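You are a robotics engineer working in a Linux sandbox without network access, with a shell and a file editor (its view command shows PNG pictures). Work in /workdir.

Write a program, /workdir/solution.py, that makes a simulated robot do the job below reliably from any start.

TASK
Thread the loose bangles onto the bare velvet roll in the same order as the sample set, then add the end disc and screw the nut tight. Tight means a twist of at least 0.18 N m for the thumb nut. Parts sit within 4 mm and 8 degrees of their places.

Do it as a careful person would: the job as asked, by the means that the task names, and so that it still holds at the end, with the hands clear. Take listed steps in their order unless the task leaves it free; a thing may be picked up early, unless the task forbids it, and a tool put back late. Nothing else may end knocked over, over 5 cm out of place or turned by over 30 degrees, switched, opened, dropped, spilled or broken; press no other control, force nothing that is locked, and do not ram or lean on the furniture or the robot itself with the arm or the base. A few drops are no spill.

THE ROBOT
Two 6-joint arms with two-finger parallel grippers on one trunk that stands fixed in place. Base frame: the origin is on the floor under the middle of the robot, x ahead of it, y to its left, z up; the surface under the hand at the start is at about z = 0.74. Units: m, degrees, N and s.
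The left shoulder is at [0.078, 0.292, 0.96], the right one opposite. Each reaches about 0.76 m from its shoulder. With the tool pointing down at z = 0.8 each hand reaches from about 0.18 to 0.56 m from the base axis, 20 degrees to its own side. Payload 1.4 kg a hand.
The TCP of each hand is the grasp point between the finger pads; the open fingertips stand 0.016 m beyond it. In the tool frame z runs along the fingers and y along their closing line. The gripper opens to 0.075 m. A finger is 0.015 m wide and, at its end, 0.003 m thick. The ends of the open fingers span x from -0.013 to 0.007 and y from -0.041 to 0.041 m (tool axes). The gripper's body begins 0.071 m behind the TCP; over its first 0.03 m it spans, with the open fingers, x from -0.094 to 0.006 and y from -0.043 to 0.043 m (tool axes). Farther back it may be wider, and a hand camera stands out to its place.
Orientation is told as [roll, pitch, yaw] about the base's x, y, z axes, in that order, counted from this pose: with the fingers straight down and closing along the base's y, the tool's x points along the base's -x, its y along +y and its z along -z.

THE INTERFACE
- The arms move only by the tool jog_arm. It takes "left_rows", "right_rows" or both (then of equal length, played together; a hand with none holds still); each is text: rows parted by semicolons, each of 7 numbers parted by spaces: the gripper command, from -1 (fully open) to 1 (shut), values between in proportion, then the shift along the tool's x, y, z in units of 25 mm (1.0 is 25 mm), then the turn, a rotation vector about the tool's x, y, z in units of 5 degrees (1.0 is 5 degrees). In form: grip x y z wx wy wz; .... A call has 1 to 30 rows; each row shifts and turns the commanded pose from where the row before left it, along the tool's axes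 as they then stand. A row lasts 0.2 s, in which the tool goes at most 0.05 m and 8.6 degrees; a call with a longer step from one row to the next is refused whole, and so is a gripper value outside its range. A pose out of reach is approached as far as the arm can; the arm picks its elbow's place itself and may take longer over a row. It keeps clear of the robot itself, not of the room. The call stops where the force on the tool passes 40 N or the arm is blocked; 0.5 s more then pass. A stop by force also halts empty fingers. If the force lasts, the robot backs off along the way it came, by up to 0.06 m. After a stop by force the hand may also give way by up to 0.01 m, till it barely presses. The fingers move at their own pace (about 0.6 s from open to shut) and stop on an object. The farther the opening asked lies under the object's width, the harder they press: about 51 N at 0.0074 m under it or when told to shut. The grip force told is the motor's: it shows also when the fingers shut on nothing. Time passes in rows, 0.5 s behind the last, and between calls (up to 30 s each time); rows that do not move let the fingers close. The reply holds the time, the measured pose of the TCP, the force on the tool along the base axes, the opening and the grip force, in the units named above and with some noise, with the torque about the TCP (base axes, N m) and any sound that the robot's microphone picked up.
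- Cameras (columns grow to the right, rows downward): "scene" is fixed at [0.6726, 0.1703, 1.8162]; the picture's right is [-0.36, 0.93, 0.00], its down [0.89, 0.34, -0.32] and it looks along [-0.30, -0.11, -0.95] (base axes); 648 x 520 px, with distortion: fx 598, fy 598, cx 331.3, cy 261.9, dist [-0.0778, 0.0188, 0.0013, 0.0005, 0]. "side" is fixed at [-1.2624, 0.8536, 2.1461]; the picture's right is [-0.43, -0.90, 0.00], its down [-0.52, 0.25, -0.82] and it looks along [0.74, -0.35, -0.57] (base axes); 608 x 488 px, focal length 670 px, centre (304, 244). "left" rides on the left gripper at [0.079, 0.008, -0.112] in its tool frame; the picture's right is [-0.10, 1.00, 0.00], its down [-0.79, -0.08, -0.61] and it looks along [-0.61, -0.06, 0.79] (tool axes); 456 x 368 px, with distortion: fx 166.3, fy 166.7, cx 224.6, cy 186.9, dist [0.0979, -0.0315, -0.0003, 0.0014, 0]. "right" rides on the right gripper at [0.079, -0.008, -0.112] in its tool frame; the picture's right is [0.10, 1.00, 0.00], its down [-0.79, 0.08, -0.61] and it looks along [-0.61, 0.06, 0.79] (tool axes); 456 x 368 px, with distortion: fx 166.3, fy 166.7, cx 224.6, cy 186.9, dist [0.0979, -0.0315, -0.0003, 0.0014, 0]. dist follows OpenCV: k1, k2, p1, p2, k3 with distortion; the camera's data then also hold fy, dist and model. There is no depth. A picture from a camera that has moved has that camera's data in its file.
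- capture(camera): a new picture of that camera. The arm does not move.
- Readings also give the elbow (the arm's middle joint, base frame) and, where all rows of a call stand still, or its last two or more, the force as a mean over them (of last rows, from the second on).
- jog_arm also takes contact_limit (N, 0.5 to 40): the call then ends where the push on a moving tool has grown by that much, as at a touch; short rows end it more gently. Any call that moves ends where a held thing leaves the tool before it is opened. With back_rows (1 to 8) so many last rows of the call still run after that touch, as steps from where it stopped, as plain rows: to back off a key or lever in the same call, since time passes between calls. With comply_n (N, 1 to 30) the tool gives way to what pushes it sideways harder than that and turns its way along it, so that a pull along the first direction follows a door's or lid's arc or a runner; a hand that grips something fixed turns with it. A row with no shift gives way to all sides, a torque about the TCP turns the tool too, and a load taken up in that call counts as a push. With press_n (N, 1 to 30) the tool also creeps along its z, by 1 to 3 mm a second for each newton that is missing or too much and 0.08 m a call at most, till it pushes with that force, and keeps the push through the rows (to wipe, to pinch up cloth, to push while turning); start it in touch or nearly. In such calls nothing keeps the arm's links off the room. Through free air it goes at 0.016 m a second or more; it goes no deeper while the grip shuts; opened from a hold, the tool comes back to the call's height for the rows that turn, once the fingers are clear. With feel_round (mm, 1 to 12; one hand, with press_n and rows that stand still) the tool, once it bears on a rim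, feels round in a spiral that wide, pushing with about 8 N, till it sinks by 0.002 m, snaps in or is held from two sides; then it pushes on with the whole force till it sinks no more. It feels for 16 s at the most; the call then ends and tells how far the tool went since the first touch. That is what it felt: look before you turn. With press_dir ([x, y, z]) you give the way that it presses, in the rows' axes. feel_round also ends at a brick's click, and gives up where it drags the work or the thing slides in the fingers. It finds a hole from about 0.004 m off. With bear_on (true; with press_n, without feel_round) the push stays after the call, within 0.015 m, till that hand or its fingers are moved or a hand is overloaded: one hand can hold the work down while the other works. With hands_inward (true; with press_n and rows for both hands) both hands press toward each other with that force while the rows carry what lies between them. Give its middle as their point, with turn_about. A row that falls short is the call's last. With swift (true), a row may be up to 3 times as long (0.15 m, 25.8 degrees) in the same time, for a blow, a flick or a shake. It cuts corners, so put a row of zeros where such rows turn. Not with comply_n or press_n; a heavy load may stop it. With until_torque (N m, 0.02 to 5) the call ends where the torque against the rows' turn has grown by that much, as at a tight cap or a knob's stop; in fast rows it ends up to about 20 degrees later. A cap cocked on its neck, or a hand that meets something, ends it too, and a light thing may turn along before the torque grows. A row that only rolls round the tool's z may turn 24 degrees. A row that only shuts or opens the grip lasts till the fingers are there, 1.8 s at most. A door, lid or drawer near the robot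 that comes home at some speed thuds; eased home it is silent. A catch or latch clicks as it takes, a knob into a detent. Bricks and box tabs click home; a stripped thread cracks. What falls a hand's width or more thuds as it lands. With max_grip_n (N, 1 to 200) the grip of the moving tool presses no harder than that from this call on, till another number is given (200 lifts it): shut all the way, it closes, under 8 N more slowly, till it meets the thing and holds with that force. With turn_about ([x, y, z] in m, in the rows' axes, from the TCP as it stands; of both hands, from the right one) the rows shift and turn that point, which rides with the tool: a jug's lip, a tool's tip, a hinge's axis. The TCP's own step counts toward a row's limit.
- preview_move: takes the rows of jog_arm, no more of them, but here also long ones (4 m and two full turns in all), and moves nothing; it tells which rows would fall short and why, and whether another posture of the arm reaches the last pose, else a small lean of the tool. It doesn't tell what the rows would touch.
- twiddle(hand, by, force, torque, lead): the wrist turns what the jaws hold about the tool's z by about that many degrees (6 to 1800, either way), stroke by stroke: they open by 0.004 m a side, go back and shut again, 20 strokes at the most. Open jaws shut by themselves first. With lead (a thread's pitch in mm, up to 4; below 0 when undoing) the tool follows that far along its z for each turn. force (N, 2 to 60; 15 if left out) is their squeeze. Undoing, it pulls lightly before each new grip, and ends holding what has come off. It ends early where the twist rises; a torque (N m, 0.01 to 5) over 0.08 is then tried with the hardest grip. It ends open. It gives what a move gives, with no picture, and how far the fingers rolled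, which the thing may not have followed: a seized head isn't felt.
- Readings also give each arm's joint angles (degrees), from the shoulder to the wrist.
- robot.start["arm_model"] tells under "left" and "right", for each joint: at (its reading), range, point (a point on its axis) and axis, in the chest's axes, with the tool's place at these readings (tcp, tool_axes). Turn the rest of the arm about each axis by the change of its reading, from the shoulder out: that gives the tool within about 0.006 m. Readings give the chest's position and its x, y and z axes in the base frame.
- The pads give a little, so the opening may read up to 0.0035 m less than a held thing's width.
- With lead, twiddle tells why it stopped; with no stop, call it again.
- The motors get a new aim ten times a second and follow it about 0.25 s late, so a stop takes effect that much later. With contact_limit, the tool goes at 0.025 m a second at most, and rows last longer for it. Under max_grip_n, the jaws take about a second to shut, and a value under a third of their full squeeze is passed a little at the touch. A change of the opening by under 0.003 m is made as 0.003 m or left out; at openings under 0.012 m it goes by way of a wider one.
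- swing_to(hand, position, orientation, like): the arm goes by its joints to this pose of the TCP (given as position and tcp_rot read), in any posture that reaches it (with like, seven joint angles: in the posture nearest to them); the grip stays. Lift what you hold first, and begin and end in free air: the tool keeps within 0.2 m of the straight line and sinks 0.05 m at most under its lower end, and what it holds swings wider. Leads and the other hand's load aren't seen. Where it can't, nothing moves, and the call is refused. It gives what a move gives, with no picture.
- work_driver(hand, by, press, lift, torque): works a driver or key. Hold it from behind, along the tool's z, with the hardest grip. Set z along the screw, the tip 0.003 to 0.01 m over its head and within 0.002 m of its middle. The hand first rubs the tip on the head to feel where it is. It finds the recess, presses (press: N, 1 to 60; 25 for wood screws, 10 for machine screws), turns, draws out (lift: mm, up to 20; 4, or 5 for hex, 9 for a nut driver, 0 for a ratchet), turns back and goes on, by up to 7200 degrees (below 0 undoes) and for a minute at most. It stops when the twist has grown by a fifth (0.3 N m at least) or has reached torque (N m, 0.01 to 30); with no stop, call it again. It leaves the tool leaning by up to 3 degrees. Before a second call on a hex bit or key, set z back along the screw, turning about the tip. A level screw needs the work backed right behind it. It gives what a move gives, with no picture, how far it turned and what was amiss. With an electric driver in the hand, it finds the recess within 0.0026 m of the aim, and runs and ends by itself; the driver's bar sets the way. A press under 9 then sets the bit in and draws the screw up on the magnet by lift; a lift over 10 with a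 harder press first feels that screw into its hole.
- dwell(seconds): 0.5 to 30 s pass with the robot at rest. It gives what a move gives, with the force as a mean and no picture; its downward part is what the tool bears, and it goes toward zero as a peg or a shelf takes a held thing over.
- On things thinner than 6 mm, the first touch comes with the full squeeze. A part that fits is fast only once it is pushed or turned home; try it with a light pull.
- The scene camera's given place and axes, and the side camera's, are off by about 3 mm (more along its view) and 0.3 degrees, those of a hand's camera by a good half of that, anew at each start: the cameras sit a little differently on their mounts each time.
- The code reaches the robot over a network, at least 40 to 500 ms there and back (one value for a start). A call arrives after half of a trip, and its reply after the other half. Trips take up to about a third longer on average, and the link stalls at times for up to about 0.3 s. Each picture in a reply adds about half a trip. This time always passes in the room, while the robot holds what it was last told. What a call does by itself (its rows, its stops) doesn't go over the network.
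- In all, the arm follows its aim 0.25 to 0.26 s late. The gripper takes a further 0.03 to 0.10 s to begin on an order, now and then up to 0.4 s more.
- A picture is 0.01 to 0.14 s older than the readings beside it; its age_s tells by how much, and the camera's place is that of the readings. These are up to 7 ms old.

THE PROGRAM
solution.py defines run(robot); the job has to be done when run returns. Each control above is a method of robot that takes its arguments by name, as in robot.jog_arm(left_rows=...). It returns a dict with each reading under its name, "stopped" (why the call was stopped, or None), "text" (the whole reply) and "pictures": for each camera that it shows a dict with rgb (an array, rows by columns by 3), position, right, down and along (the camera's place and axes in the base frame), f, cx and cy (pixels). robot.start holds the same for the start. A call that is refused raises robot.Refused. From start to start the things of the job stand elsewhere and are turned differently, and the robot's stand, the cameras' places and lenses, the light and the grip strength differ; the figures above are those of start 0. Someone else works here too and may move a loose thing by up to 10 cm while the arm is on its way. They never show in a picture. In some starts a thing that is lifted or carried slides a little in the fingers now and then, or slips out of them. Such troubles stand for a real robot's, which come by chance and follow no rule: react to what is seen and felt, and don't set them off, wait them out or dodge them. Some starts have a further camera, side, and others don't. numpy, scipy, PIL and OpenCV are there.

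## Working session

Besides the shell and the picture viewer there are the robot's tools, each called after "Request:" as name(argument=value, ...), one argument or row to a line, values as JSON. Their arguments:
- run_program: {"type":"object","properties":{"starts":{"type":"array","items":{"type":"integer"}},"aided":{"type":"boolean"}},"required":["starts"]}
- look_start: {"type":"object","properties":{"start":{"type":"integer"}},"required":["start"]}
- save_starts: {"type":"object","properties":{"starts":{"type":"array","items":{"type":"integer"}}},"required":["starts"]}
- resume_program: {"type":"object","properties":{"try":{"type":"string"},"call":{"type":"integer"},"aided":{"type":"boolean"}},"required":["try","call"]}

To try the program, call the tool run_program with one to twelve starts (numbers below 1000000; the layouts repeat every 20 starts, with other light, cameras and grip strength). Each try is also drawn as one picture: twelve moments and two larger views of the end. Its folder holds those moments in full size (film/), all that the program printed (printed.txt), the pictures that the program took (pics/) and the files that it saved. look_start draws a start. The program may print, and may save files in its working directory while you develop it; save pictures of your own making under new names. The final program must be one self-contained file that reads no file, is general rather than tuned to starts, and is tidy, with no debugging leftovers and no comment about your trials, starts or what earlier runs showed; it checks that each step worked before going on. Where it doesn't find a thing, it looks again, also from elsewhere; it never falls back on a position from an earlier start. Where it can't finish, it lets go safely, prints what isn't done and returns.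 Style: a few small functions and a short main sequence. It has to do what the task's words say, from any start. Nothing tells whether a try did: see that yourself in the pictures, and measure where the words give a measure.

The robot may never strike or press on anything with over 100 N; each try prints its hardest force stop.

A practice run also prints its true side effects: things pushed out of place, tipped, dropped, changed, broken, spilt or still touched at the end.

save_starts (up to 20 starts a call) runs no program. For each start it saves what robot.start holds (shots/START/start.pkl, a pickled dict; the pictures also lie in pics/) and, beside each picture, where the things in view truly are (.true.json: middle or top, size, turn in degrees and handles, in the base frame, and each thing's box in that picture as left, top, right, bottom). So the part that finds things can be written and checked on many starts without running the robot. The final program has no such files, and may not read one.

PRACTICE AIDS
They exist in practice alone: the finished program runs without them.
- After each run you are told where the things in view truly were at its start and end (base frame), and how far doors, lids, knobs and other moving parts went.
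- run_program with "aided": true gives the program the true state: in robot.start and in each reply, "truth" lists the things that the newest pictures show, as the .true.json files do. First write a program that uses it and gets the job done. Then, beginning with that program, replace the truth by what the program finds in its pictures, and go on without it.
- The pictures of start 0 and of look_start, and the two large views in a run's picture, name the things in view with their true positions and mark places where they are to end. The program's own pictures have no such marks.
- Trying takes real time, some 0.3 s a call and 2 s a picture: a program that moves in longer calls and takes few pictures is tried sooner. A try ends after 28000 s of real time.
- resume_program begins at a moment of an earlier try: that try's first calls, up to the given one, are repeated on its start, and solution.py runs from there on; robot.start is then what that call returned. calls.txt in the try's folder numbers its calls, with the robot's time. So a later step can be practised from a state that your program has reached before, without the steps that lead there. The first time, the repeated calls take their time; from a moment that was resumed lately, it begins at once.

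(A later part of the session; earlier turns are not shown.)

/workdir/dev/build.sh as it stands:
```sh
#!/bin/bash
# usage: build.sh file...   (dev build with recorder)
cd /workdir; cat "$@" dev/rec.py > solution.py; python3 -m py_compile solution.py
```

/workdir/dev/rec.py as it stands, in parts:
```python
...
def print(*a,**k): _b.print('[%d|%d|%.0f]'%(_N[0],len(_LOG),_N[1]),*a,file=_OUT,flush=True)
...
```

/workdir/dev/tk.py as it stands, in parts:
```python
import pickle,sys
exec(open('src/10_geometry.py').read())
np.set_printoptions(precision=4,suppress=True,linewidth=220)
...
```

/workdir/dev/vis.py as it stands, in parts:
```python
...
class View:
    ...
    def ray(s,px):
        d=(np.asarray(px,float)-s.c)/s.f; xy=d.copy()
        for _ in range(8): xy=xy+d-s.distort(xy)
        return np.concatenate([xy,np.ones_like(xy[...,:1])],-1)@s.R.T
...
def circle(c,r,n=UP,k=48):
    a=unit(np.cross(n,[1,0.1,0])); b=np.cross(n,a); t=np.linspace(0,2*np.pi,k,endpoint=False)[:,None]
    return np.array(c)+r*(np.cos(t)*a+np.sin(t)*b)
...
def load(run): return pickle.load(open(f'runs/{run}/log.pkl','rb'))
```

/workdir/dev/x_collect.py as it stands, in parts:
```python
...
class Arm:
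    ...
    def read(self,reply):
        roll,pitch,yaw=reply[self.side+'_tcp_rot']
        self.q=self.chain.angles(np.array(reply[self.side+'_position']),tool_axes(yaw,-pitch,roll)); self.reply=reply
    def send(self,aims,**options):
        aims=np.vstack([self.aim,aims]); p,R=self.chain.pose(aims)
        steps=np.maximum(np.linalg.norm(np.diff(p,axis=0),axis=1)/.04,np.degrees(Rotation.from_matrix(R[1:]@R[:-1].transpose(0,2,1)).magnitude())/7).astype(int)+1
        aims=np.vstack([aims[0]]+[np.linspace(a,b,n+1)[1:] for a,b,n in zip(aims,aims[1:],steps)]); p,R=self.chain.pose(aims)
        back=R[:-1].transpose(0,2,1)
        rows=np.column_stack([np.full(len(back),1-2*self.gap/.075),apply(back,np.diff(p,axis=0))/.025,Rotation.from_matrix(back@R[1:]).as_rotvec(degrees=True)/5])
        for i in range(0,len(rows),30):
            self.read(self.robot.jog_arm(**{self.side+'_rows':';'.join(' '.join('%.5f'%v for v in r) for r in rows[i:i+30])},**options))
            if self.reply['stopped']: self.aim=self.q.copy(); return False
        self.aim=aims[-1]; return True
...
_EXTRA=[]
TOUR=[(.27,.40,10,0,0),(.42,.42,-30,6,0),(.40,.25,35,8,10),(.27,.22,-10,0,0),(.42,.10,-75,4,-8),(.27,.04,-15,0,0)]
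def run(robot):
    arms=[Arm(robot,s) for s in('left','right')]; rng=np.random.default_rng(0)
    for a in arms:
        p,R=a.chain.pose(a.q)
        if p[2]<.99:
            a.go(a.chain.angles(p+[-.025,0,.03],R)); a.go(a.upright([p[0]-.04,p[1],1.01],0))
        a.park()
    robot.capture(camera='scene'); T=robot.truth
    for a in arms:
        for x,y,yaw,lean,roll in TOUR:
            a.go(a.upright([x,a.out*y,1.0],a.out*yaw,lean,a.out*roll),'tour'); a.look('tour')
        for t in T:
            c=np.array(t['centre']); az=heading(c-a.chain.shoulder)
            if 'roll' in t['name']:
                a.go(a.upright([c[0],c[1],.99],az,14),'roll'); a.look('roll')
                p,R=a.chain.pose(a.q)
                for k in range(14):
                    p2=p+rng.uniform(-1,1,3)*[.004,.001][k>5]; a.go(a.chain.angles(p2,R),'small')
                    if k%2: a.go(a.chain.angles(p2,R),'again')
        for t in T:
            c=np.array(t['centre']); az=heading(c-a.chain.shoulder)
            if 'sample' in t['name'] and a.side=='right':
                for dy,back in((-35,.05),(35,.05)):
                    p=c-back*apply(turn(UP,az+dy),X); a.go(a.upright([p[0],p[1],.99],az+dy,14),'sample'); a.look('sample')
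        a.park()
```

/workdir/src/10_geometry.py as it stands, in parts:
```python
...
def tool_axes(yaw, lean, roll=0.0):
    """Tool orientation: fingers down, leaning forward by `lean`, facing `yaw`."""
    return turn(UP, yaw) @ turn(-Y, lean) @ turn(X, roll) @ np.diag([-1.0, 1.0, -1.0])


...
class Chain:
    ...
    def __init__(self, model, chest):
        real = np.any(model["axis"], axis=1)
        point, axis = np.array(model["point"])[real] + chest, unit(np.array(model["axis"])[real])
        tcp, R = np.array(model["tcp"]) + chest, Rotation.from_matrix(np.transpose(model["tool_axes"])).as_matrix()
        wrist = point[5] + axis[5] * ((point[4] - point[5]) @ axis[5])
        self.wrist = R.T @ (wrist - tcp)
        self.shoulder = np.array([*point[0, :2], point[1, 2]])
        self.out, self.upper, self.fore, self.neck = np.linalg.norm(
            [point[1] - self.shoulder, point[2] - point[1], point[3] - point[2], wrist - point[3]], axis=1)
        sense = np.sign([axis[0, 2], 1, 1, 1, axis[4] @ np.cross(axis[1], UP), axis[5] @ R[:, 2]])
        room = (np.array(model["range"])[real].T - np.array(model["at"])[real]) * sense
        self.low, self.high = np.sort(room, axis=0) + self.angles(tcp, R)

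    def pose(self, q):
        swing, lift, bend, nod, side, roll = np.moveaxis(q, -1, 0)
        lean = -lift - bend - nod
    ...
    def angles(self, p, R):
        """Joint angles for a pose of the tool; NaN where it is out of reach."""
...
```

Request:
run_program(
  starts=[101,103],
  aided=true,
)

```text
start 101: the program crashed; ended at 49 s after 39 calls; force stops 0; side effects: none; picture: runs/013_start101/film.png
truly, at the start (base frame, m): bare bangle roll middle [0.397, 0.064, 0.841], turned -113.0 degrees; gold chain bangle middle [0.212, -0.189, 0.756], turned 35.0 degrees; teal silk bangle middle [0.357, 0.311, 0.757], turned -91.0 degrees; pearl bangle middle [0.335, -0.355, 0.751], turned -168.0 degrees; blue silk bangle middle [0.214, 0.1, 0.757], turned -89.0 degrees; green silk bangle middle [0.206, 0.009, 0.756], turned -179.0 degrees; broad ruby bangle middle [0.506, 0.214, 0.762], turned 28.0 degrees; green silk bangle middle [0.44, 0.422, 0.745], turned -100.0 degrees; blue silk bangle middle [0.329, -0.155, 0.757], turned -74.0 degrees; pearl bangle middle [0.355, 0.216, 0.756], turned -91.0 degrees; teal silk bangle middle [0.213, -0.286, 0.757], turned 0.0 degrees; gold chain bangle middle [0.212, 0.237, 0.756], turned 70.0 degrees; end disc middle [0.34, 0.424, 0.745], turned -73.0 degrees; thumb nut middle [0.278, -0.007, 0.761], turned -74.0 degrees; bangle set board middle [0.351, 0.011, 0.745], turned -91.0 degrees; sample bangle set middle [0.446, -0.206, 0.847], turned -91.0 degrees
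truly, at the end (base frame, m): bare bangle roll middle [0.397, 0.064, 0.841], turned -113.0 degrees; gold chain bangle middle [0.212, -0.189, 0.756], turned 35.0 degrees; teal silk bangle middle [0.357, 0.311, 0.757], turned -91.0 degrees; pearl bangle middle [0.335, -0.355, 0.751], turned -168.0 degrees; blue silk bangle middle [0.214, 0.1, 0.757], turned -89.0 degrees; green silk bangle middle [0.206, 0.009, 0.756], turned -179.0 degrees; broad ruby bangle middle [0.506, 0.214, 0.762], turned 28.0 degrees; green silk bangle middle [0.44, 0.422, 0.745], turned -100.0 degrees; blue silk bangle middle [0.329, -0.155, 0.757], turned -74.0 degrees; pearl bangle middle [0.355, 0.216, 0.756], turned -91.0 degrees; teal silk bangle middle [0.213, -0.286, 0.757], turned 0.0 degrees; gold chain bangle middle [0.212, 0.237, 0.756], turned 70.0 degrees; end disc middle [0.34, 0.424, 0.745], turned -73.0 degrees; thumb nut middle [0.278, -0.007, 0.761], turned -74.0 degrees; bangle set board middle [0.351, 0.011, 0.745], turned -91.0 degrees; sample bangle set middle [0.446, -0.206, 0.847], turned -91.0 degrees
Traceback (most recent call last):
  File "solution.py", line 159, in run
    try: _run(rec)
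         ~~~~^^^^^
  File "solution.py", line 133, in run
    a.park()
    ~~~~~~^^
  File "solution.py", line 105, in park
    def park(self): self.go(self.upright([.2,self.out*.52,1.01],self.out*30),'park')
                    ~~~~~~~^^^^^^^^^^^^^^^^^^^^^^^^^^^^^^^^^^^^^^^^^^^^^^^^^^^^^^^^^
  File "solution.py", line 98, in go
    ok=self.send(np.clip([q0+lead,goal+lead],self.chain.low+.3,self.chain.high-.3))
  File "solution.py", line 93, in send
    self.read(self.robot.jog_arm(**{self.side+'_rows':';'.join(' '.join('%.5f'%v for v in r) for r in rows[i:i+30])},**options))
              ~~~~~~~~~~~~~~~~~~^^^^^^^^^^^^^^^^^^^^^^^^^^^^^^^^^^^^^^^^^^^^^^^^^^^^^^^^^^^^^^^^^^^^^^^^^^^^^^^^^^^^^^^^^^^^^^^
  File "solution.py", line 146, in call
    r=f(**k); _N[0]+=1
Refused: row 2 steps farther than a row can; nothing moved

start 103: the program crashed; ended at 35 s after 23 calls; force stops 0; side effects: none; picture: runs/013_start103/film.png
truly, at the start (base frame, m): bare bangle roll middle [0.528, -0.065, 0.841], turned -89.0 degrees; gold chain bangle middle [0.377, -0.235, 0.756], turned 166.0 degrees; teal silk bangle middle [0.405, 0.323, 0.746], turned -72.0 degrees; pearl bangle middle [0.502, -0.365, 0.756], turned -89.0 degrees; blue silk bangle middle [0.359, -0.138, 0.757], turned -133.0 degrees; green silk bangle middle [0.501, -0.271, 0.756], turned -89.0 degrees; broad ruby bangle middle [0.587, 0.063, 0.763], turned 163.0 degrees; green silk bangle middle [0.393, 0.233, 0.756], turned -89.0 degrees; blue silk bangle middle [0.496, 0.05, 0.757], turned -3.0 degrees; pearl bangle middle [0.523, 0.164, 0.756], turned -52.0 degrees; teal silk bangle middle [0.349, -0.38, 0.755], turned 88.0 degrees; gold chain bangle middle [0.388, 0.057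, 0.756], turned 98.0 degrees; end disc middle [0.576, 0.272, 0.756], turned -22.0 degrees; thumb nut middle [0.411, -0.025, 0.761], turned -116.0 degrees; bangle set board middle [0.498, -0.066, 0.745], turned -89.0 degrees; sample bangle set middle [0.6, -0.279, 0.847], turned -89.0 degrees
truly, at the end (base frame, m): bare bangle roll middle [0.528, -0.065, 0.841], turned -89.0 degrees; gold chain bangle middle [0.377, -0.235, 0.756], turned 166.0 degrees; teal silk bangle middle [0.405, 0.323, 0.746], turned -72.0 degrees; pearl bangle middle [0.502, -0.365, 0.756], turned -89.0 degrees; blue silk bangle middle [0.359, -0.138, 0.757], turned -133.0 degrees; green silk bangle middle [0.501, -0.271, 0.756], turned -89.0 degrees; broad ruby bangle middle [0.587, 0.063, 0.763], turned 163.0 degrees; green silk bangle middle [0.393, 0.233, 0.756], turned -89.0 degrees; blue silk bangle middle [0.496, 0.05, 0.757], turned -3.0 degrees; pearl bangle middle [0.523, 0.164, 0.756], turned -52.0 degrees; teal silk bangle middle [0.349, -0.38, 0.755], turned 88.0 degrees; gold chain bangle middle [0.388, 0.057, 0.756], turned 98.0 degrees; end disc middle [0.576, 0.272, 0.756], turned -22.0 degrees; thumb nut middle [0.411, -0.025, 0.761], turned -116.0 degrees; bangle set board middle [0.498, -0.066, 0.745], turned -89.0 degrees; sample bangle set middle [0.6, -0.279, 0.847], turned -89.0 degrees
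  r = _umath_linalg.det(a, signature=signature)
Traceback (most recent call last):
  File "solution.py", line 159, in run
    try: _run(rec)
         ~~~~^^^^^
  File "solution.py", line 126, in run
    p2=p+rng.uniform(-1,1,3)*[.004,.001][k>5]; a.go(a.chain.angles(p2,R),'small')
                                               ~~~~^^^^^^^^^^^^^^^^^^^^^^^^^^^^^^
  File "solution.py", line 98, in go
    ok=self.send(np.clip([q0+lead,goal+lead],self.chain.low+.3,self.chain.high-.3))
  File "solution.py", line 88, in send
    steps=np.maximum(np.linalg.norm(np.diff(p,axis=0),axis=1)/.04,np.degrees(Rotation.from_matrix(R[1:]@R[:-1].transpose(0,2,1)).magnitude())/7).astype(int)+1
                                                                             ~~~~~~~~~~~~~~~~~~~~^^^^^^^^^^^^^^^^^^^^^^^^^^^^^^^
  File "scipy/spatial/transform/_rotation.pyx", line 1159, in scipy.spatial.transform._rotation.Rotation.from_matrix
numpy.linalg.LinAlgError: SVD did not converge
```

```bash
cd /workdir
python3 - <<'EOF'
import re
p='src/10_geometry.py'; s=open(p).read()
s=s.replace("""self.angles(tcp, R)

    def pose""","""self.angles(tcp, R)
        self.low[2] = max(self.low[2], 15.0)  # keep the elbow from stretching fully

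    def pose""")
open(p,'w').write(s)
p='dev/x_collect.py'; s=open(p).read()
a=s.index("        aims=np.vstack([self.aim,aims]); p,R"); b=s.index("        aims=np.vstack([aims[0]]")
s=s[:a]+"""        aims=np.vstack([self.aim,aims]); steps=(np.abs(np.diff(aims,axis=0))@[1.5,1.3,1.2,1,1,1]/8.2).astype(int)+1
"""+s[b:]
s=s.replace("if 'roll' in t['name']:","if 'roll' in t['name'] and np.hypot(*(c-a.chain.shoulder)[:2])<.57:")
s=s.replace("range(14):","range(8):").replace("[k>5]","[k>3]")
open(p,'w').write(s)
EOF
bash dev/build.sh src/10_geometry.py dev/x_collect.py
```

```text
(no output)
```

Request:
run_program(
  starts=[101,103,106,107,112,116,117,118],
  aided=true,
)

```text
start 101: the program ran to its end; ended at 129 s after 62 calls; force stops 0; side effects: none; picture: runs/014_start101/film.png
truly, at the start (base frame, m): bare bangle roll middle [0.397, 0.064, 0.841], turned -113.0 degrees; gold chain bangle middle [0.212, -0.189, 0.756], turned 35.0 degrees; teal silk bangle middle [0.357, 0.311, 0.757], turned -91.0 degrees; pearl bangle middle [0.335, -0.355, 0.751], turned -168.0 degrees; blue silk bangle middle [0.214, 0.1, 0.757], turned -89.0 degrees; green silk bangle middle [0.206, 0.009, 0.756], turned -179.0 degrees; broad ruby bangle middle [0.506, 0.214, 0.762], turned 28.0 degrees; green silk bangle middle [0.44, 0.422, 0.745], turned -100.0 degrees; blue silk bangle middle [0.329, -0.155, 0.757], turned -74.0 degrees; pearl bangle middle [0.355, 0.216, 0.756], turned -91.0 degrees; teal silk bangle middle [0.213, -0.286, 0.757], turned 0.0 degrees; gold chain bangle middle [0.212, 0.237, 0.756], turned 70.0 degrees; end disc middle [0.34, 0.424, 0.745], turned -73.0 degrees; thumb nut middle [0.278, -0.007, 0.761], turned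 -74.0 degrees; bangle set board middle [0.351, 0.011, 0.745], turned -91.0 degrees; sample bangle set middle [0.446, -0.206, 0.847], turned -91.0 degrees
truly, at the end (base frame, m): bare bangle roll middle [0.397, 0.064, 0.841], turned -113.0 degrees; gold chain bangle middle [0.212, -0.189, 0.756], turned 35.0 degrees; teal silk bangle middle [0.357, 0.311, 0.757], turned -91.0 degrees; pearl bangle middle [0.335, -0.355, 0.751], turned -168.0 degrees; blue silk bangle middle [0.214, 0.1, 0.757], turned -89.0 degrees; green silk bangle middle [0.206, 0.009, 0.756], turned -179.0 degrees; broad ruby bangle middle [0.506, 0.214, 0.762], turned 28.0 degrees; green silk bangle middle [0.44, 0.422, 0.745], turned -100.0 degrees; blue silk bangle middle [0.329, -0.155, 0.757], turned -74.0 degrees; pearl bangle middle [0.355, 0.216, 0.756], turned -91.0 degrees; teal silk bangle middle [0.213, -0.286, 0.757], turned 0.0 degrees; gold chain bangle middle [0.212, 0.237, 0.756], turned 70.0 degrees; end disc middle [0.34, 0.424, 0.745], turned -73.0 degrees; thumb nut middle [0.278, -0.007, 0.761], turned -74.0 degrees; sample bangle set middle [0.446, -0.206, 0.847], turned -91.0 degrees

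start 103: the program ran to its end; ended at 109 s after 45 calls; force stops 0; side effects: none; picture: runs/014_start103/film.png
truly, at the start (base frame, m): bare bangle roll middle [0.528, -0.065, 0.841], turned -89.0 degrees; gold chain bangle middle [0.377, -0.235, 0.756], turned 166.0 degrees; teal silk bangle middle [0.405, 0.323, 0.746], turned -72.0 degrees; pearl bangle middle [0.502, -0.365, 0.756], turned -89.0 degrees; blue silk bangle middle [0.359, -0.138, 0.757], turned -133.0 degrees; green silk bangle middle [0.501, -0.271, 0.756], turned -89.0 degrees; broad ruby bangle middle [0.587, 0.063, 0.763], turned 163.0 degrees; green silk bangle middle [0.393, 0.233, 0.756], turned -89.0 degrees; blue silk bangle middle [0.496, 0.05, 0.757], turned -3.0 degrees; pearl bangle middle [0.523, 0.164, 0.756], turned -52.0 degrees; teal silk bangle middle [0.349, -0.38, 0.755], turned 88.0 degrees; gold chain bangle middle [0.388, 0.057, 0.756], turned 98.0 degrees; end disc middle [0.576, 0.272, 0.756], turned -22.0 degrees; thumb nut middle [0.411, -0.025, 0.761], turned -116.0 degrees; bangle set board middle [0.498, -0.066, 0.745], turned -89.0 degrees; sample bangle set middle [0.6, -0.279, 0.847], turned -89.0 degrees
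truly, at the end (base frame, m): bare bangle roll middle [0.528, -0.065, 0.841], turned -89.0 degrees; gold chain bangle middle [0.377, -0.235, 0.756], turned 166.0 degrees; teal silk bangle middle [0.405, 0.323, 0.746], turned -72.0 degrees; pearl bangle middle [0.502, -0.365, 0.756], turned -89.0 degrees; blue silk bangle middle [0.359, -0.138, 0.757], turned -133.0 degrees; green silk bangle middle [0.501, -0.271, 0.756], turned -89.0 degrees; broad ruby bangle middle [0.587, 0.063, 0.763], turned 163.0 degrees; green silk bangle middle [0.393, 0.233, 0.756], turned -89.0 degrees; blue silk bangle middle [0.496, 0.05, 0.757], turned -3.0 degrees; pearl bangle middle [0.523, 0.164, 0.756], turned -52.0 degrees; teal silk bangle middle [0.349, -0.38, 0.755], turned 88.0 degrees; gold chain bangle middle [0.388, 0.057, 0.756], turned 98.0 degrees; end disc middle [0.576, 0.272, 0.756], turned -22.0 degrees; thumb nut middle [0.411, -0.025, 0.761], turned -116.0 degrees

start 106: the program ran to its end; ended at 121 s after 62 calls; force stops 0; side effects: none; picture: runs/014_start106/film.png
truly, at the start (base frame, m): bare bangle roll middle [0.381, -0.059, 0.841], turned -135.0 degrees; gold chain bangle middle [0.264, -0.206, 0.756], turned -91.0 degrees; teal silk bangle middle [0.365, 0.368, 0.746], turned -130.0 degrees; pearl bangle middle [0.386, -0.385, 0.751], turned -121.0 degrees; blue silk bangle middle [0.219, 0.053, 0.757], turned 163.0 degrees; green silk bangle middle [0.343, -0.219, 0.756], turned -89.0 degrees; broad ruby bangle middle [0.498, 0.152, 0.76], turned 44.0 degrees; green silk bangle middle [0.323, 0.261, 0.756], turned -135.0 degrees; blue silk bangle middle [0.205, -0.079, 0.757], turned -81.0 degrees; pearl bangle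 middle [0.326, 0.127, 0.756], turned 159.0 degrees; teal silk bangle middle [0.244, -0.315, 0.757], turned -89.0 degrees; gold chain bangle middle [0.236, 0.19, 0.756], turned -89.0 degrees; end disc middle [0.438, 0.278, 0.756], turned 12.0 degrees; thumb nut middle [0.24, -0.015, 0.761], turned -89.0 degrees; sample bangle set middle [0.442, -0.227, 0.847], turned -89.0 degrees; bangle set board middle [0.34, -0.014, 0.745], turned -89.0 degrees
truly, at the end (base frame, m): bare bangle roll middle [0.381, -0.059, 0.841], turned -135.0 degrees; gold chain bangle middle [0.264, -0.206, 0.756], turned -91.0 degrees; teal silk bangle middle [0.365, 0.368, 0.746], turned -130.0 degrees; pearl bangle middle [0.386, -0.385, 0.751], turned -121.0 degrees; blue silk bangle middle [0.219, 0.053, 0.757], turned 163.0 degrees; green silk bangle middle [0.343, -0.219, 0.756], turned -89.0 degrees; broad ruby bangle middle [0.498, 0.152, 0.76], turned 44.0 degrees; green silk bangle middle [0.323, 0.261, 0.756], turned -135.0 degrees; blue silk bangle middle [0.205, -0.079, 0.757], turned -81.0 degrees; pearl bangle middle [0.326, 0.127, 0.756], turned 159.0 degrees; teal silk bangle middle [0.244, -0.315, 0.757], turned -89.0 degrees; gold chain bangle middle [0.236, 0.19, 0.756], turned -89.0 degrees; end disc middle [0.438, 0.278, 0.756], turned 12.0 degrees; thumb nut middle [0.24, -0.015, 0.761], turned -89.0 degrees; sample bangle set middle [0.442, -0.227, 0.847], turned -89.0 degrees

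start 107: the program ran to its end; ended at 130 s after 49 calls; force stops 0; side effects: none; picture: runs/014_start107/film.png
truly, at the start (base frame, m): bare bangle roll middle [0.495, -0.164, 0.841], turned 151.0 degrees; gold chain bangle middle [0.345, -0.33, 0.756], turned -90.0 degrees; teal silk bangle middle [0.508, 0.268, 0.746], turned 118.0 degrees; pearl bangle middle [0.511, -0.525, 0.745], turned -94.0 degrees; blue silk bangle middle [0.308, -0.045, 0.757], turned -126.0 degrees; green silk bangle middle [0.439, -0.376, 0.756], turned -8.0 degrees; broad ruby bangle middle [0.563, -0.006, 0.763], turned 26.0 degrees; green silk bangle middle [0.409, 0.266, 0.745], turned 84.0 degrees; blue silk bangle middle [0.367, -0.244, 0.757], turned -177.0 degrees; pearl bangle middle [0.432, -0.009, 0.756], turned -27.0 degrees; teal silk bangle middle [0.326, -0.428, 0.757], turned 72.0 degrees; gold chain bangle middle [0.345, 0.08, 0.756], turned -90.0 degrees; end disc middle [0.545, 0.175, 0.756], turned -90.0 degrees; thumb nut middle [0.384, -0.145, 0.761], turned 15.0 degrees; bangle set board middle [0.445, -0.125, 0.745], turned -90.0 degrees; sample bangle set middle [0.544, -0.34, 0.847], turned -90.0 degrees
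truly, at the end (base frame, m): bare bangle roll middle [0.495, -0.164, 0.841], turned 151.0 degrees; gold chain bangle middle [0.345, -0.33, 0.756], turned -90.0 degrees; teal silk bangle middle [0.508, 0.268, 0.746], turned 118.0 degrees; pearl bangle middle [0.511, -0.525, 0.745], turned -94.0 degrees; blue silk bangle middle [0.308, -0.045, 0.757], turned -126.0 degrees; green silk bangle middle [0.439, -0.376, 0.756], turned -8.0 degrees; broad ruby bangle middle [0.563, -0.006, 0.763], turned 26.0 degrees; green silk bangle middle [0.409, 0.266, 0.745], turned 84.0 degrees; blue silk bangle middle [0.367, -0.244, 0.757], turned -177.0 degrees; pearl bangle middle [0.432, -0.009, 0.756], turned -27.0 degrees; teal silk bangle middle [0.326, -0.428, 0.757], turned 72.0 degrees; gold chain bangle middle [0.345, 0.08, 0.756], turned -90.0 degrees; end disc middle [0.545, 0.175, 0.756], turned -90.0 degrees; thumb nut middle [0.384, -0.145, 0.761], turned 15.0 degrees; sample bangle set middle [0.544, -0.34, 0.847], turned -90.0 degrees

start 112: the program ran to its end; ended at 117 s after 61 calls; force stops 0; side effects: none; picture: runs/014_start112/film.png
truly, at the start (base frame, m): bare bangle roll middle [0.468, 0.082, 0.841], turned 123.0 degrees; gold chain bangle middle [0.457, -0.084, 0.756], turned 15.0 degrees; teal silk bangle middle [0.456, 0.424, 0.746], turned -111.0 degrees; pearl bangle middle [0.511, -0.331, 0.754], turned 175.0 degrees; blue silk bangle middle [0.303, 0.098, 0.757], turned -114.0 degrees; green silk bangle middle [0.442, -0.184, 0.756], turned -90.0 degrees; broad ruby bangle middle [0.639, 0.281, 0.752], turned 12.0 degrees; green silk bangle middle [0.344, 0.389, 0.751], turned 127.0 degrees; blue silk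 bangle middle [0.342, -0.089, 0.757], turned -90.0 degrees; pearl bangle middle [0.444, 0.226, 0.756], turned -90.0 degrees; teal silk bangle middle [0.305, -0.224, 0.757], turned 91.0 degrees; gold chain bangle middle [0.311, 0.249, 0.756], turned 155.0 degrees; end disc middle [0.548, 0.306, 0.756], turned -104.0 degrees; thumb nut middle [0.361, -0.002, 0.761], turned 75.0 degrees; sample bangle set middle [0.54, -0.195, 0.847], turned -90.0 degrees; bangle set board middle [0.443, 0.021, 0.745], turned -90.0 degrees
truly, at the end (base frame, m): bare bangle roll middle [0.468, 0.082, 0.841], turned 123.0 degrees; gold chain bangle middle [0.457, -0.084, 0.756], turned 15.0 degrees; teal silk bangle middle [0.456, 0.424, 0.746], turned -111.0 degrees; pearl bangle middle [0.511, -0.331, 0.754], turned 175.0 degrees; blue silk bangle middle [0.303, 0.098, 0.757], turned -114.0 degrees; green silk bangle middle [0.442, -0.184, 0.756], turned -90.0 degrees; broad ruby bangle middle [0.639, 0.281, 0.752], turned 12.0 degrees; green silk bangle middle [0.344, 0.389, 0.751], turned 127.0 degrees; blue silk bangle middle [0.342, -0.089, 0.757], turned -90.0 degrees; pearl bangle middle [0.444, 0.226, 0.756], turned -90.0 degrees; teal silk bangle middle [0.305, -0.224, 0.757], turned 91.0 degrees; gold chain bangle middle [0.311, 0.249, 0.756], turned 155.0 degrees; end disc middle [0.548, 0.306, 0.756], turned -104.0 degrees; thumb nut middle [0.361, -0.002, 0.761], turned 75.0 degrees

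start 116: the program ran to its end; ended at 139 s after 59 calls; force stops 0; side effects: none; picture: runs/014_start116/film.png
truly, at the start (base frame, m): bare bangle roll middle [0.49, -0.037, 0.841], turned -150.0 degrees; gold chain bangle middle [0.345, -0.18, 0.756], turned -90.0 degrees; teal silk bangle middle [0.404, 0.424, 0.746], turned -72.0 degrees; pearl bangle middle [0.479, -0.326, 0.755], turned -44.0 degrees; blue silk bangle middle [0.471, 0.131, 0.757], turned -155.0 degrees; green silk bangle middle [0.445, -0.18, 0.756], turned -90.0 degrees; broad ruby bangle middle [0.607, 0.148, 0.759], turned 5.0 degrees; green silk bangle middle [0.323, 0.335, 0.756], turned 94.0 degrees; blue silk bangle middle [0.345, -0.085, 0.757], turned -90.0 degrees; pearl bangle middle [0.446, 0.27, 0.756], turned 0.0 degrees; teal silk bangle middle [0.324, -0.32, 0.757], turned 18.0 degrees; gold chain bangle middle [0.328, 0.191, 0.756], turned -139.0 degrees; end disc middle [0.535, 0.376, 0.755], turned -10.0 degrees; thumb nut middle [0.373, 0.044, 0.761], turned -149.0 degrees; bangle set board middle [0.445, 0.025, 0.745], turned -90.0 degrees; sample bangle set middle [0.544, -0.19, 0.847], turned -90.0 degrees
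truly, at the end (base frame, m): bare bangle roll middle [0.49, -0.037, 0.841], turned -150.0 degrees; gold chain bangle middle [0.345, -0.18, 0.756], turned -90.0 degrees; teal silk bangle middle [0.404, 0.424, 0.746], turned -72.0 degrees; pearl bangle middle [0.479, -0.326, 0.755], turned -44.0 degrees; blue silk bangle middle [0.471, 0.131, 0.757], turned -155.0 degrees; green silk bangle middle [0.445, -0.18, 0.756], turned -90.0 degrees; broad ruby bangle middle [0.607, 0.148, 0.759], turned 5.0 degrees; green silk bangle middle [0.323, 0.335, 0.756], turned 94.0 degrees; blue silk bangle middle [0.345, -0.085, 0.757], turned -90.0 degrees; pearl bangle middle [0.446, 0.27, 0.756], turned 0.0 degrees; teal silk bangle middle [0.324, -0.32, 0.757], turned 18.0 degrees; gold chain bangle middle [0.328, 0.191, 0.756], turned -139.0 degrees; end disc middle [0.535, 0.376, 0.755], turned -10.0 degrees; thumb nut middle [0.373, 0.044, 0.761], turned -149.0 degrees

start 117: the program ran to its end; ended at 129 s after 62 calls; force stops 0; side effects: none; picture: runs/014_start117/film.png
truly, at the start (base frame, m): bare bangle roll middle [0.38, -0.081, 0.841], turned -90.0 degrees; gold chain bangle middle [0.302, -0.317, 0.756], turned 86.0 degrees; teal silk bangle middle [0.434, 0.329, 0.746], turned 122.0 degrees; pearl bangle middle [0.365, -0.45, 0.751], turned -21.0 degrees; blue silk bangle middle [0.199, 0.018, 0.756], turned -173.0 degrees; green silk bangle middle [0.371, -0.191, 0.756], turned -10.0 degrees; broad ruby bangle middle [0.492, 0.138, 0.763], turned -93.0 degrees; green silk bangle middle [0.255, 0.296, 0.75], turned 89.0 degrees; blue silk bangle middle [0.234, -0.186, 0.757], turned -179.0 degrees; pearl bangle middle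 [0.368, 0.038, 0.756], turned 6.0 degrees; teal silk bangle middle [0.263, -0.414, 0.757], turned 55.0 degrees; gold chain bangle middle [0.21, 0.112, 0.756], turned 146.0 degrees; end disc middle [0.449, 0.219, 0.756], turned -90.0 degrees; thumb nut middle [0.25, -0.05, 0.761], turned -26.0 degrees; sample bangle set middle [0.45, -0.296, 0.847], turned -90.0 degrees; bangle set board middle [0.35, -0.081, 0.745], turned -90.0 degrees
truly, at the end (base frame, m): bare bangle roll middle [0.38, -0.081, 0.841], turned -90.0 degrees; gold chain bangle middle [0.302, -0.317, 0.756], turned 86.0 degrees; teal silk bangle middle [0.434, 0.329, 0.746], turned 122.0 degrees; pearl bangle middle [0.365, -0.45, 0.751], turned -21.0 degrees; blue silk bangle middle [0.199, 0.018, 0.756], turned -173.0 degrees; green silk bangle middle [0.371, -0.191, 0.756], turned -10.0 degrees; broad ruby bangle middle [0.492, 0.138, 0.763], turned -93.0 degrees; green silk bangle middle [0.255, 0.296, 0.75], turned 89.0 degrees; blue silk bangle middle [0.234, -0.186, 0.757], turned -179.0 degrees; pearl bangle middle [0.368, 0.038, 0.756], turned 6.0 degrees; teal silk bangle middle [0.263, -0.414, 0.757], turned 55.0 degrees; gold chain bangle middle [0.21, 0.112, 0.756], turned 146.0 degrees; end disc middle [0.449, 0.219, 0.756], turned -90.0 degrees; thumb nut middle [0.25, -0.05, 0.761], turned -26.0 degrees; sample bangle set middle [0.45, -0.296, 0.847], turned -90.0 degrees

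start 118: the program ran to its end; ended at 115 s after 59 calls; force stops 0; side effects: none; picture: runs/014_start118/film.png
truly, at the start (base frame, m): bare bangle roll middle [0.433, 0.083, 0.841], turned -89.0 degrees; gold chain bangle middle [0.277, -0.129, 0.756], turned -76.0 degrees; teal silk bangle middle [0.456, 0.346, 0.757], turned 152.0 degrees; pearl bangle middle [0.435, -0.291, 0.75], turned -53.0 degrees; blue silk bangle middle [0.302, 0.191, 0.757], turned -89.0 degrees; green silk bangle middle [0.407, -0.122, 0.756], turned -89.0 degrees; broad ruby bangle middle [0.558, 0.075, 0.761], turned -168.0 degrees; green silk bangle middle [0.491, 0.459, 0.75], turned 118.0 degrees; blue silk bangle middle [0.342, -0.029, 0.757], turned 95.0 degrees; pearl bangle middle [0.44, 0.209, 0.756], turned -161.0 degrees; teal silk bangle middle [0.303, -0.272, 0.756], turned -13.0 degrees; gold chain bangle middle [0.345, 0.282, 0.756], turned -162.0 degrees; end disc middle [0.396, 0.47, 0.745], turned 6.0 degrees; thumb nut middle [0.317, 0.115, 0.761], turned -135.0 degrees; sample bangle set middle [0.506, -0.13, 0.847], turned -89.0 degrees; bangle set board middle [0.403, 0.083, 0.745], turned -89.0 degrees
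truly, at the end (base frame, m): bare bangle roll middle [0.433, 0.083, 0.841], turned -89.0 degrees; gold chain bangle middle [0.277, -0.129, 0.756], turned -76.0 degrees; teal silk bangle middle [0.456, 0.346, 0.757], turned 152.0 degrees; pearl bangle middle [0.435, -0.291, 0.75], turned -53.0 degrees; blue silk bangle middle [0.302, 0.191, 0.757], turned -89.0 degrees; green silk bangle middle [0.407, -0.122, 0.756], turned -89.0 degrees; broad ruby bangle middle [0.558, 0.075, 0.761], turned -168.0 degrees; green silk bangle middle [0.491, 0.459, 0.75], turned 118.0 degrees; blue silk bangle middle [0.342, -0.029, 0.757], turned 95.0 degrees; pearl bangle middle [0.44, 0.209, 0.756], turned -161.0 degrees; teal silk bangle middle [0.303, -0.272, 0.756], turned -13.0 degrees; gold chain bangle middle [0.345, 0.282, 0.756], turned -162.0 degrees; end disc middle [0.396, 0.47, 0.745], turned 6.0 degrees; thumb nut middle [0.317, 0.115, 0.761], turned -135.0 degrees
```

```bash
cd /workdir; ls runs | tail -8; python3 - <<'EOF'
import pickle,numpy as np,glob
np.set_printoptions(precision=2,suppress=True,linewidth=220)
D=pickle.load(open(glob.glob('runs/014_start101/log.pkl')[0],'rb'))
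for side,tag,q0,goal,aim,q,t in D['extra'][:26]:
    print(side[0],tag[:5],'%.0f'%t,'want',goal-q0,'lead',aim-q,'miss',goal-q)
EOF
```

```text
014_start101
014_start103
014_start106
014_start107
014_start112
014_start116
014_start117
014_start118
l park 5 want [77.33  2.51 -0.62 -2.93 -0.64 47.13] lead [ 0.4   0.29 -0.31 -0.44 -0.82  0.75] miss [ 0.05 -0.71  0.89  0.31 -0.12  0.25]
r park 13 want [-97.3  -10.83  15.59  -4.7   -0.5  -67.  ] lead [-0.27 -0.22  0.13 -0.29  0.21 -0.61] miss [ 0.08  0.78 -1.07  0.46  0.91 -0.11]
l tour 16 want [-30.56  -6.4    9.24  -2.36  -0.12 -10.36] lead [-0.68 -0.11 -0.05 -0.2   0.08 -0.63] miss [-0.38  0.89 -1.25  0.25  0.9  -0.38]
l tour 21 want [ -7.8   28.41 -36.81   4.08  -3.38  32.04] lead [-0.35  0.38 -0.18 -0.19 -0.43  0.55] miss [ 0.33 -0.81  1.38 -1.19 -0.51  0.18]
l tour 26 want [-25.9   -6.91  10.36  -0.99  19.3  -91.79] lead [-0.27 -0.46 -0.01  0.35  0.73 -0.75] miss [ 0.08  0.45 -1.34  1.74 -0.36 -0.3 ]
l tour 30 want [ -8.33 -22.52  26.8   -2.31 -15.89  37.18] lead [-0.28 -0.47  0.33 -0.23 -0.45  0.44] miss [-0.01 -0.    0.34 -0.58  0.34  0.19]
l tour 36 want [ -6.31  34.3  -44.78   3.29 -20.03  59.06] lead [-0.17  0.8  -0.82  0.   -0.6   0.48] miss [ 0.11 -0.02  0.36  0.78 -0.15  0.04]
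l tour 42 want [-21.8  -11.9   18.62   0.49  20.76 -82.03] lead [-0.21 -0.79  0.27  0.37  0.55 -0.66] miss [-0.05 -0.31 -0.42  0.37 -0.37 -0.14]
l roll 45 want [ 12.25   6.89  -9.2  -11.19  -0.9   32.13] lead [ 0.14  0.79 -0.65 -0.26 -0.25  0.27] miss [-0.35  0.29  0.59 -1.18  0.72 -0.07]
l small 47 want [-0.12  0.35  0.31 -0.67  0.03 -0.12] lead [-0.3   0.75 -0.39 -0.18 -0.28 -0.57] miss [ 0.26 -0.04 -1.24  0.09 -0.03  0.16]
l small 48 want [ 0.37 -1.48 -0.69  0.97 -0.06  0.26] lead [ 0.08 -0.7  -0.86  0.15 -0.25  0.12] miss [-0.06 -0.16 -0.21  0.87  0.04 -0.15]
l again 49 want [-0.06 -0.16 -0.21  0.87  0.04 -0.15] lead [-0.05 -0.57 -0.93  0.69 -0.21 -0.33] miss [ 0.25  0.13 -0.07  0.54  0.04  0.24]
l small 50 want [ 0.54  1.14 -0.91  0.37 -0.03  0.53] lead [ 0.34  1.15 -0.9   0.49 -0.27  0.38] miss [ 0.27  0.28  0.03 -0.2  -0.06  0.26]
l small 51 want [ 0.55  0.55  0.61 -1.05 -0.13  0.53] lead [ 0.21  0.65  0.12 -0.28 -0.21  0.54] miss [-0.13 -0.5   0.55 -0.44  0.06  0.16]
l again 52 want [-0.13 -0.5   0.55 -0.44  0.06  0.16] lead [-0.18 -1.35  0.28 -0.37  0.53  0.34] miss [ 0.   -0.27  0.16 -0.09 -0.06 -0.19]
l small 54 want [-0.61 -0.14 -1.06  0.99  0.09 -0.79] lead [-0.07 -0.91 -0.57  0.29  0.2  -0.25] miss [ 0.12  0.44  0.17 -0.11 -0.33  0.11]
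l small 55 want [ 0.2  -0.15  1.15 -0.5  -0.35  0.19] lead [ 0.26 -0.7   0.39 -0.29 -0.32  0.28] miss [-0.07  0.2   0.11  0.08  0.22 -0.07]
l again 56 want [-0.07  0.2   0.11  0.08  0.22 -0.07] lead [ 0.09  0.76  0.01  0.31  0.11 -0.29] miss [ 0.16 -0.54 -0.39  0.02 -0.09 -0.04]
l small 57 want [ 0.08 -0.4  -0.36 -0.14 -0.07 -0.12] lead [ 0.16 -0.94 -0.16 -0.24 -0.15 -0.19] miss [-0.1  -0.24  0.79  0.05  0.18  0.1 ]
l small 58 want [-0.07 -0.33  0.65  0.29  0.17  0.13] lead [ 0.12 -0.79  0.2   0.37  0.13  0.31] miss [ 0.03  0.15  0.19  0.06  0.02 -0.07]
l again 59 want [ 0.03  0.15  0.19  0.06  0.02 -0.07] lead [ 0.12  0.83  0.23  0.21  0.13 -0.19] miss [ 0.01 -0.07  0.03 -0.16 -0.    0.01]
l park 66 want [ 88.26 -21.95  26.11   9.34   0.71  23.56] lead [ 0.22 -0.7   0.53  0.43 -0.04  0.36] miss [ 0.05  0.1   0.3   0.23 -0.17  0.05]
r tour 68 want [30.69 -4.91  7.28 -2.2   0.91 10.49] lead [ 0.61 -0.79  0.34  0.03  0.09  0.76] miss [ 0.17 -0.57  0.21  0.32 -0.61  0.37]
r tour 73 want [  7.59  26.95 -35.37   4.18   3.67 -32.05] lead [ 0.22  0.22  0.22 -0.18  0.53 -0.3 ] miss [-0.39 -0.99  2.28 -1.71  0.43 -0.06]
r tour 79 want [ 25.82  -7.08  11.24  -1.5  -19.38  91.9 ] lead [ 0.04 -0.74  0.35 -0.15 -0.46  0.2 ] miss [-0.18  1.04 -2.27  1.53 -1.1  -0.5 ]
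r tour 83 want [  8.24 -21.94  25.9   -2.54  14.44 -37.97] lead [ 0.29 -0.48  0.48 -0.29  0.48 -0.54] miss [ 0.25  0.26  0.13 -0.14  1.05  0.25]
```

```bash
cd /workdir; python3 - <<'EOF'
import pickle,numpy as np,glob,cv2
np.set_printoptions(precision=2,suppress=True,linewidth=220)
rows=[]
for f in sorted(glob.glob('runs/014_*/log.pkl'))[:6]:
    E=pickle.load(open(f,'rb'))['extra']; row=[]
    for j in range(6):
        im=np.full((200,260,3),255,np.uint8); cv2.line(im,(0,100),(260,100),(200,200,200)); cv2.line(im,(130,0),(130,200),(200,200,200)); cv2.rectangle(im,(0,0),(259,199),(0,0,0))
        for y in(40,160): cv2.line(im,(0,y),(260,y),(230,230,230))
        for side,tag,q0,goal,aim,q,t in E:
            d=np.clip(q[j]-q0[j],-2,2); l=aim[j]-q[j]
            cv2.circle(im,(int(130+d*60),int(100-l*60)),2,(255,0,0) if side=='left' else (0,0,255),-1 if tag in('small','again') else 1)
        row.append(im)
    rows.append(np.hstack(row))
cv2.imwrite('view/a.png',np.vstack(rows))
EOF
```

```text
(no output)
```

View /workdir/view/a.png

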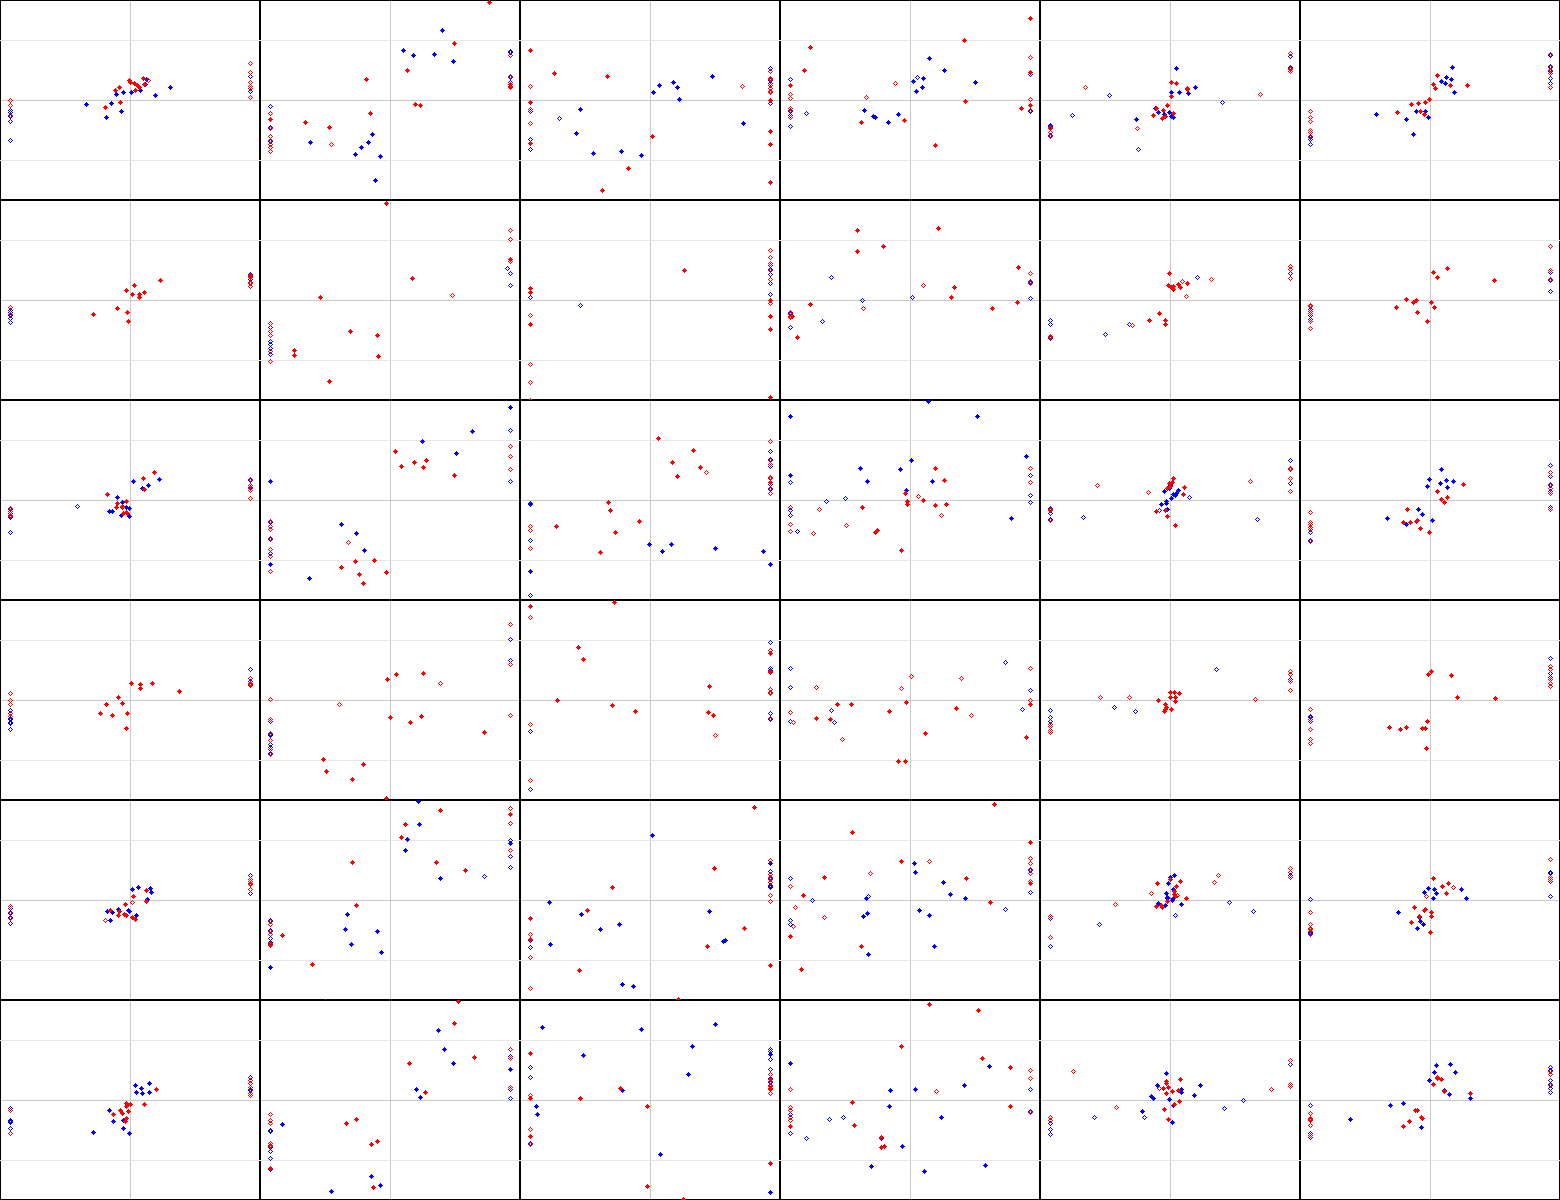

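```bash
cd /workdir; python3 - <<'EOF'
s=open('dev/x_collect.py').read()
s=s[:s.index('def run(robot)')]+'''
def run(robot):
    a=Arm(robot,'left'); q=a.chain.angles(np.array([.40,.05,.96]),tool_axes(-36,16)); a.send([q])
    for j in(1,2,3):
        for d in [.3]*8+[-.3]*12+[.3]*8:
            aim=a.aim.copy(); aim[j]+=d; a.send([aim]); q1=a.q.copy(); r1=a.reply['left_joint angles']
            a.read(robot.dwell(seconds=1)); _EXTRA.append((j,a.aim.copy(),q1,a.q.copy(),r1,a.reply['time_s']))
'''
open('dev/x_fr.py','w').write(s)
EOF
bash dev/build.sh src/10_geometry.py dev/x_fr.py
```

```text
(no output)
```

Request:
run_program(
  starts=[106],
  aided=true,
)

```text
start 106: the program ran to its end; ended at 208 s after 169 calls; force stops 0; side effects: none; picture: runs/015_start106/film.png
truly, at the start (base frame, m): bare bangle roll middle [0.381, -0.059, 0.841], turned -135.0 degrees; gold chain bangle middle [0.264, -0.206, 0.756], turned -91.0 degrees; teal silk bangle middle [0.365, 0.368, 0.746], turned -130.0 degrees; pearl bangle middle [0.386, -0.385, 0.751], turned -121.0 degrees; blue silk bangle middle [0.219, 0.053, 0.757], turned 163.0 degrees; green silk bangle middle [0.343, -0.219, 0.756], turned -89.0 degrees; broad ruby bangle middle [0.498, 0.152, 0.76], turned 44.0 degrees; green silk bangle middle [0.323, 0.261, 0.756], turned -135.0 degrees; blue silk bangle middle [0.205, -0.079, 0.757], turned -81.0 degrees; pearl bangle middle [0.326, 0.127, 0.756], turned 159.0 degrees; teal silk bangle middle [0.244, -0.315, 0.757], turned -89.0 degrees; gold chain bangle middle [0.236, 0.19, 0.756], turned -89.0 degrees; end disc middle [0.438, 0.278, 0.756], turned 12.0 degrees; thumb nut middle [0.24, -0.015, 0.761], turned -89.0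 degrees; sample bangle set middle [0.442, -0.227, 0.847], turned -89.0 degrees; bangle set board middle [0.34, -0.014, 0.745], turned -89.0 degrees
truly, at the end (base frame, m): bare bangle roll middle [0.381, -0.059, 0.841], turned -135.0 degrees; gold chain bangle middle [0.264, -0.206, 0.756], turned -91.0 degrees; teal silk bangle middle [0.365, 0.368, 0.746], turned -130.0 degrees; pearl bangle middle [0.386, -0.385, 0.751], turned -121.0 degrees; blue silk bangle middle [0.219, 0.053, 0.757], turned 163.0 degrees; green silk bangle middle [0.343, -0.219, 0.756], turned -89.0 degrees; broad ruby bangle middle [0.498, 0.152, 0.76], turned 44.0 degrees; green silk bangle middle [0.323, 0.261, 0.756], turned -135.0 degrees; blue silk bangle middle [0.205, -0.079, 0.757], turned -81.0 degrees; pearl bangle middle [0.326, 0.127, 0.756], turned 159.0 degrees; teal silk bangle middle [0.244, -0.315, 0.757], turned -89.0 degrees; gold chain bangle middle [0.236, 0.19, 0.756], turned -89.0 degrees; end disc middle [0.438, 0.278, 0.756], turned 12.0 degrees; thumb nut middle [0.24, -0.015, 0.761], turned -89.0 degrees; bangle set board middle [0.34, -0.014, 0.745], turned -89.0 degrees; sample bangle set middle [0.442, -0.227, 0.847], turned -89.0 degrees
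```

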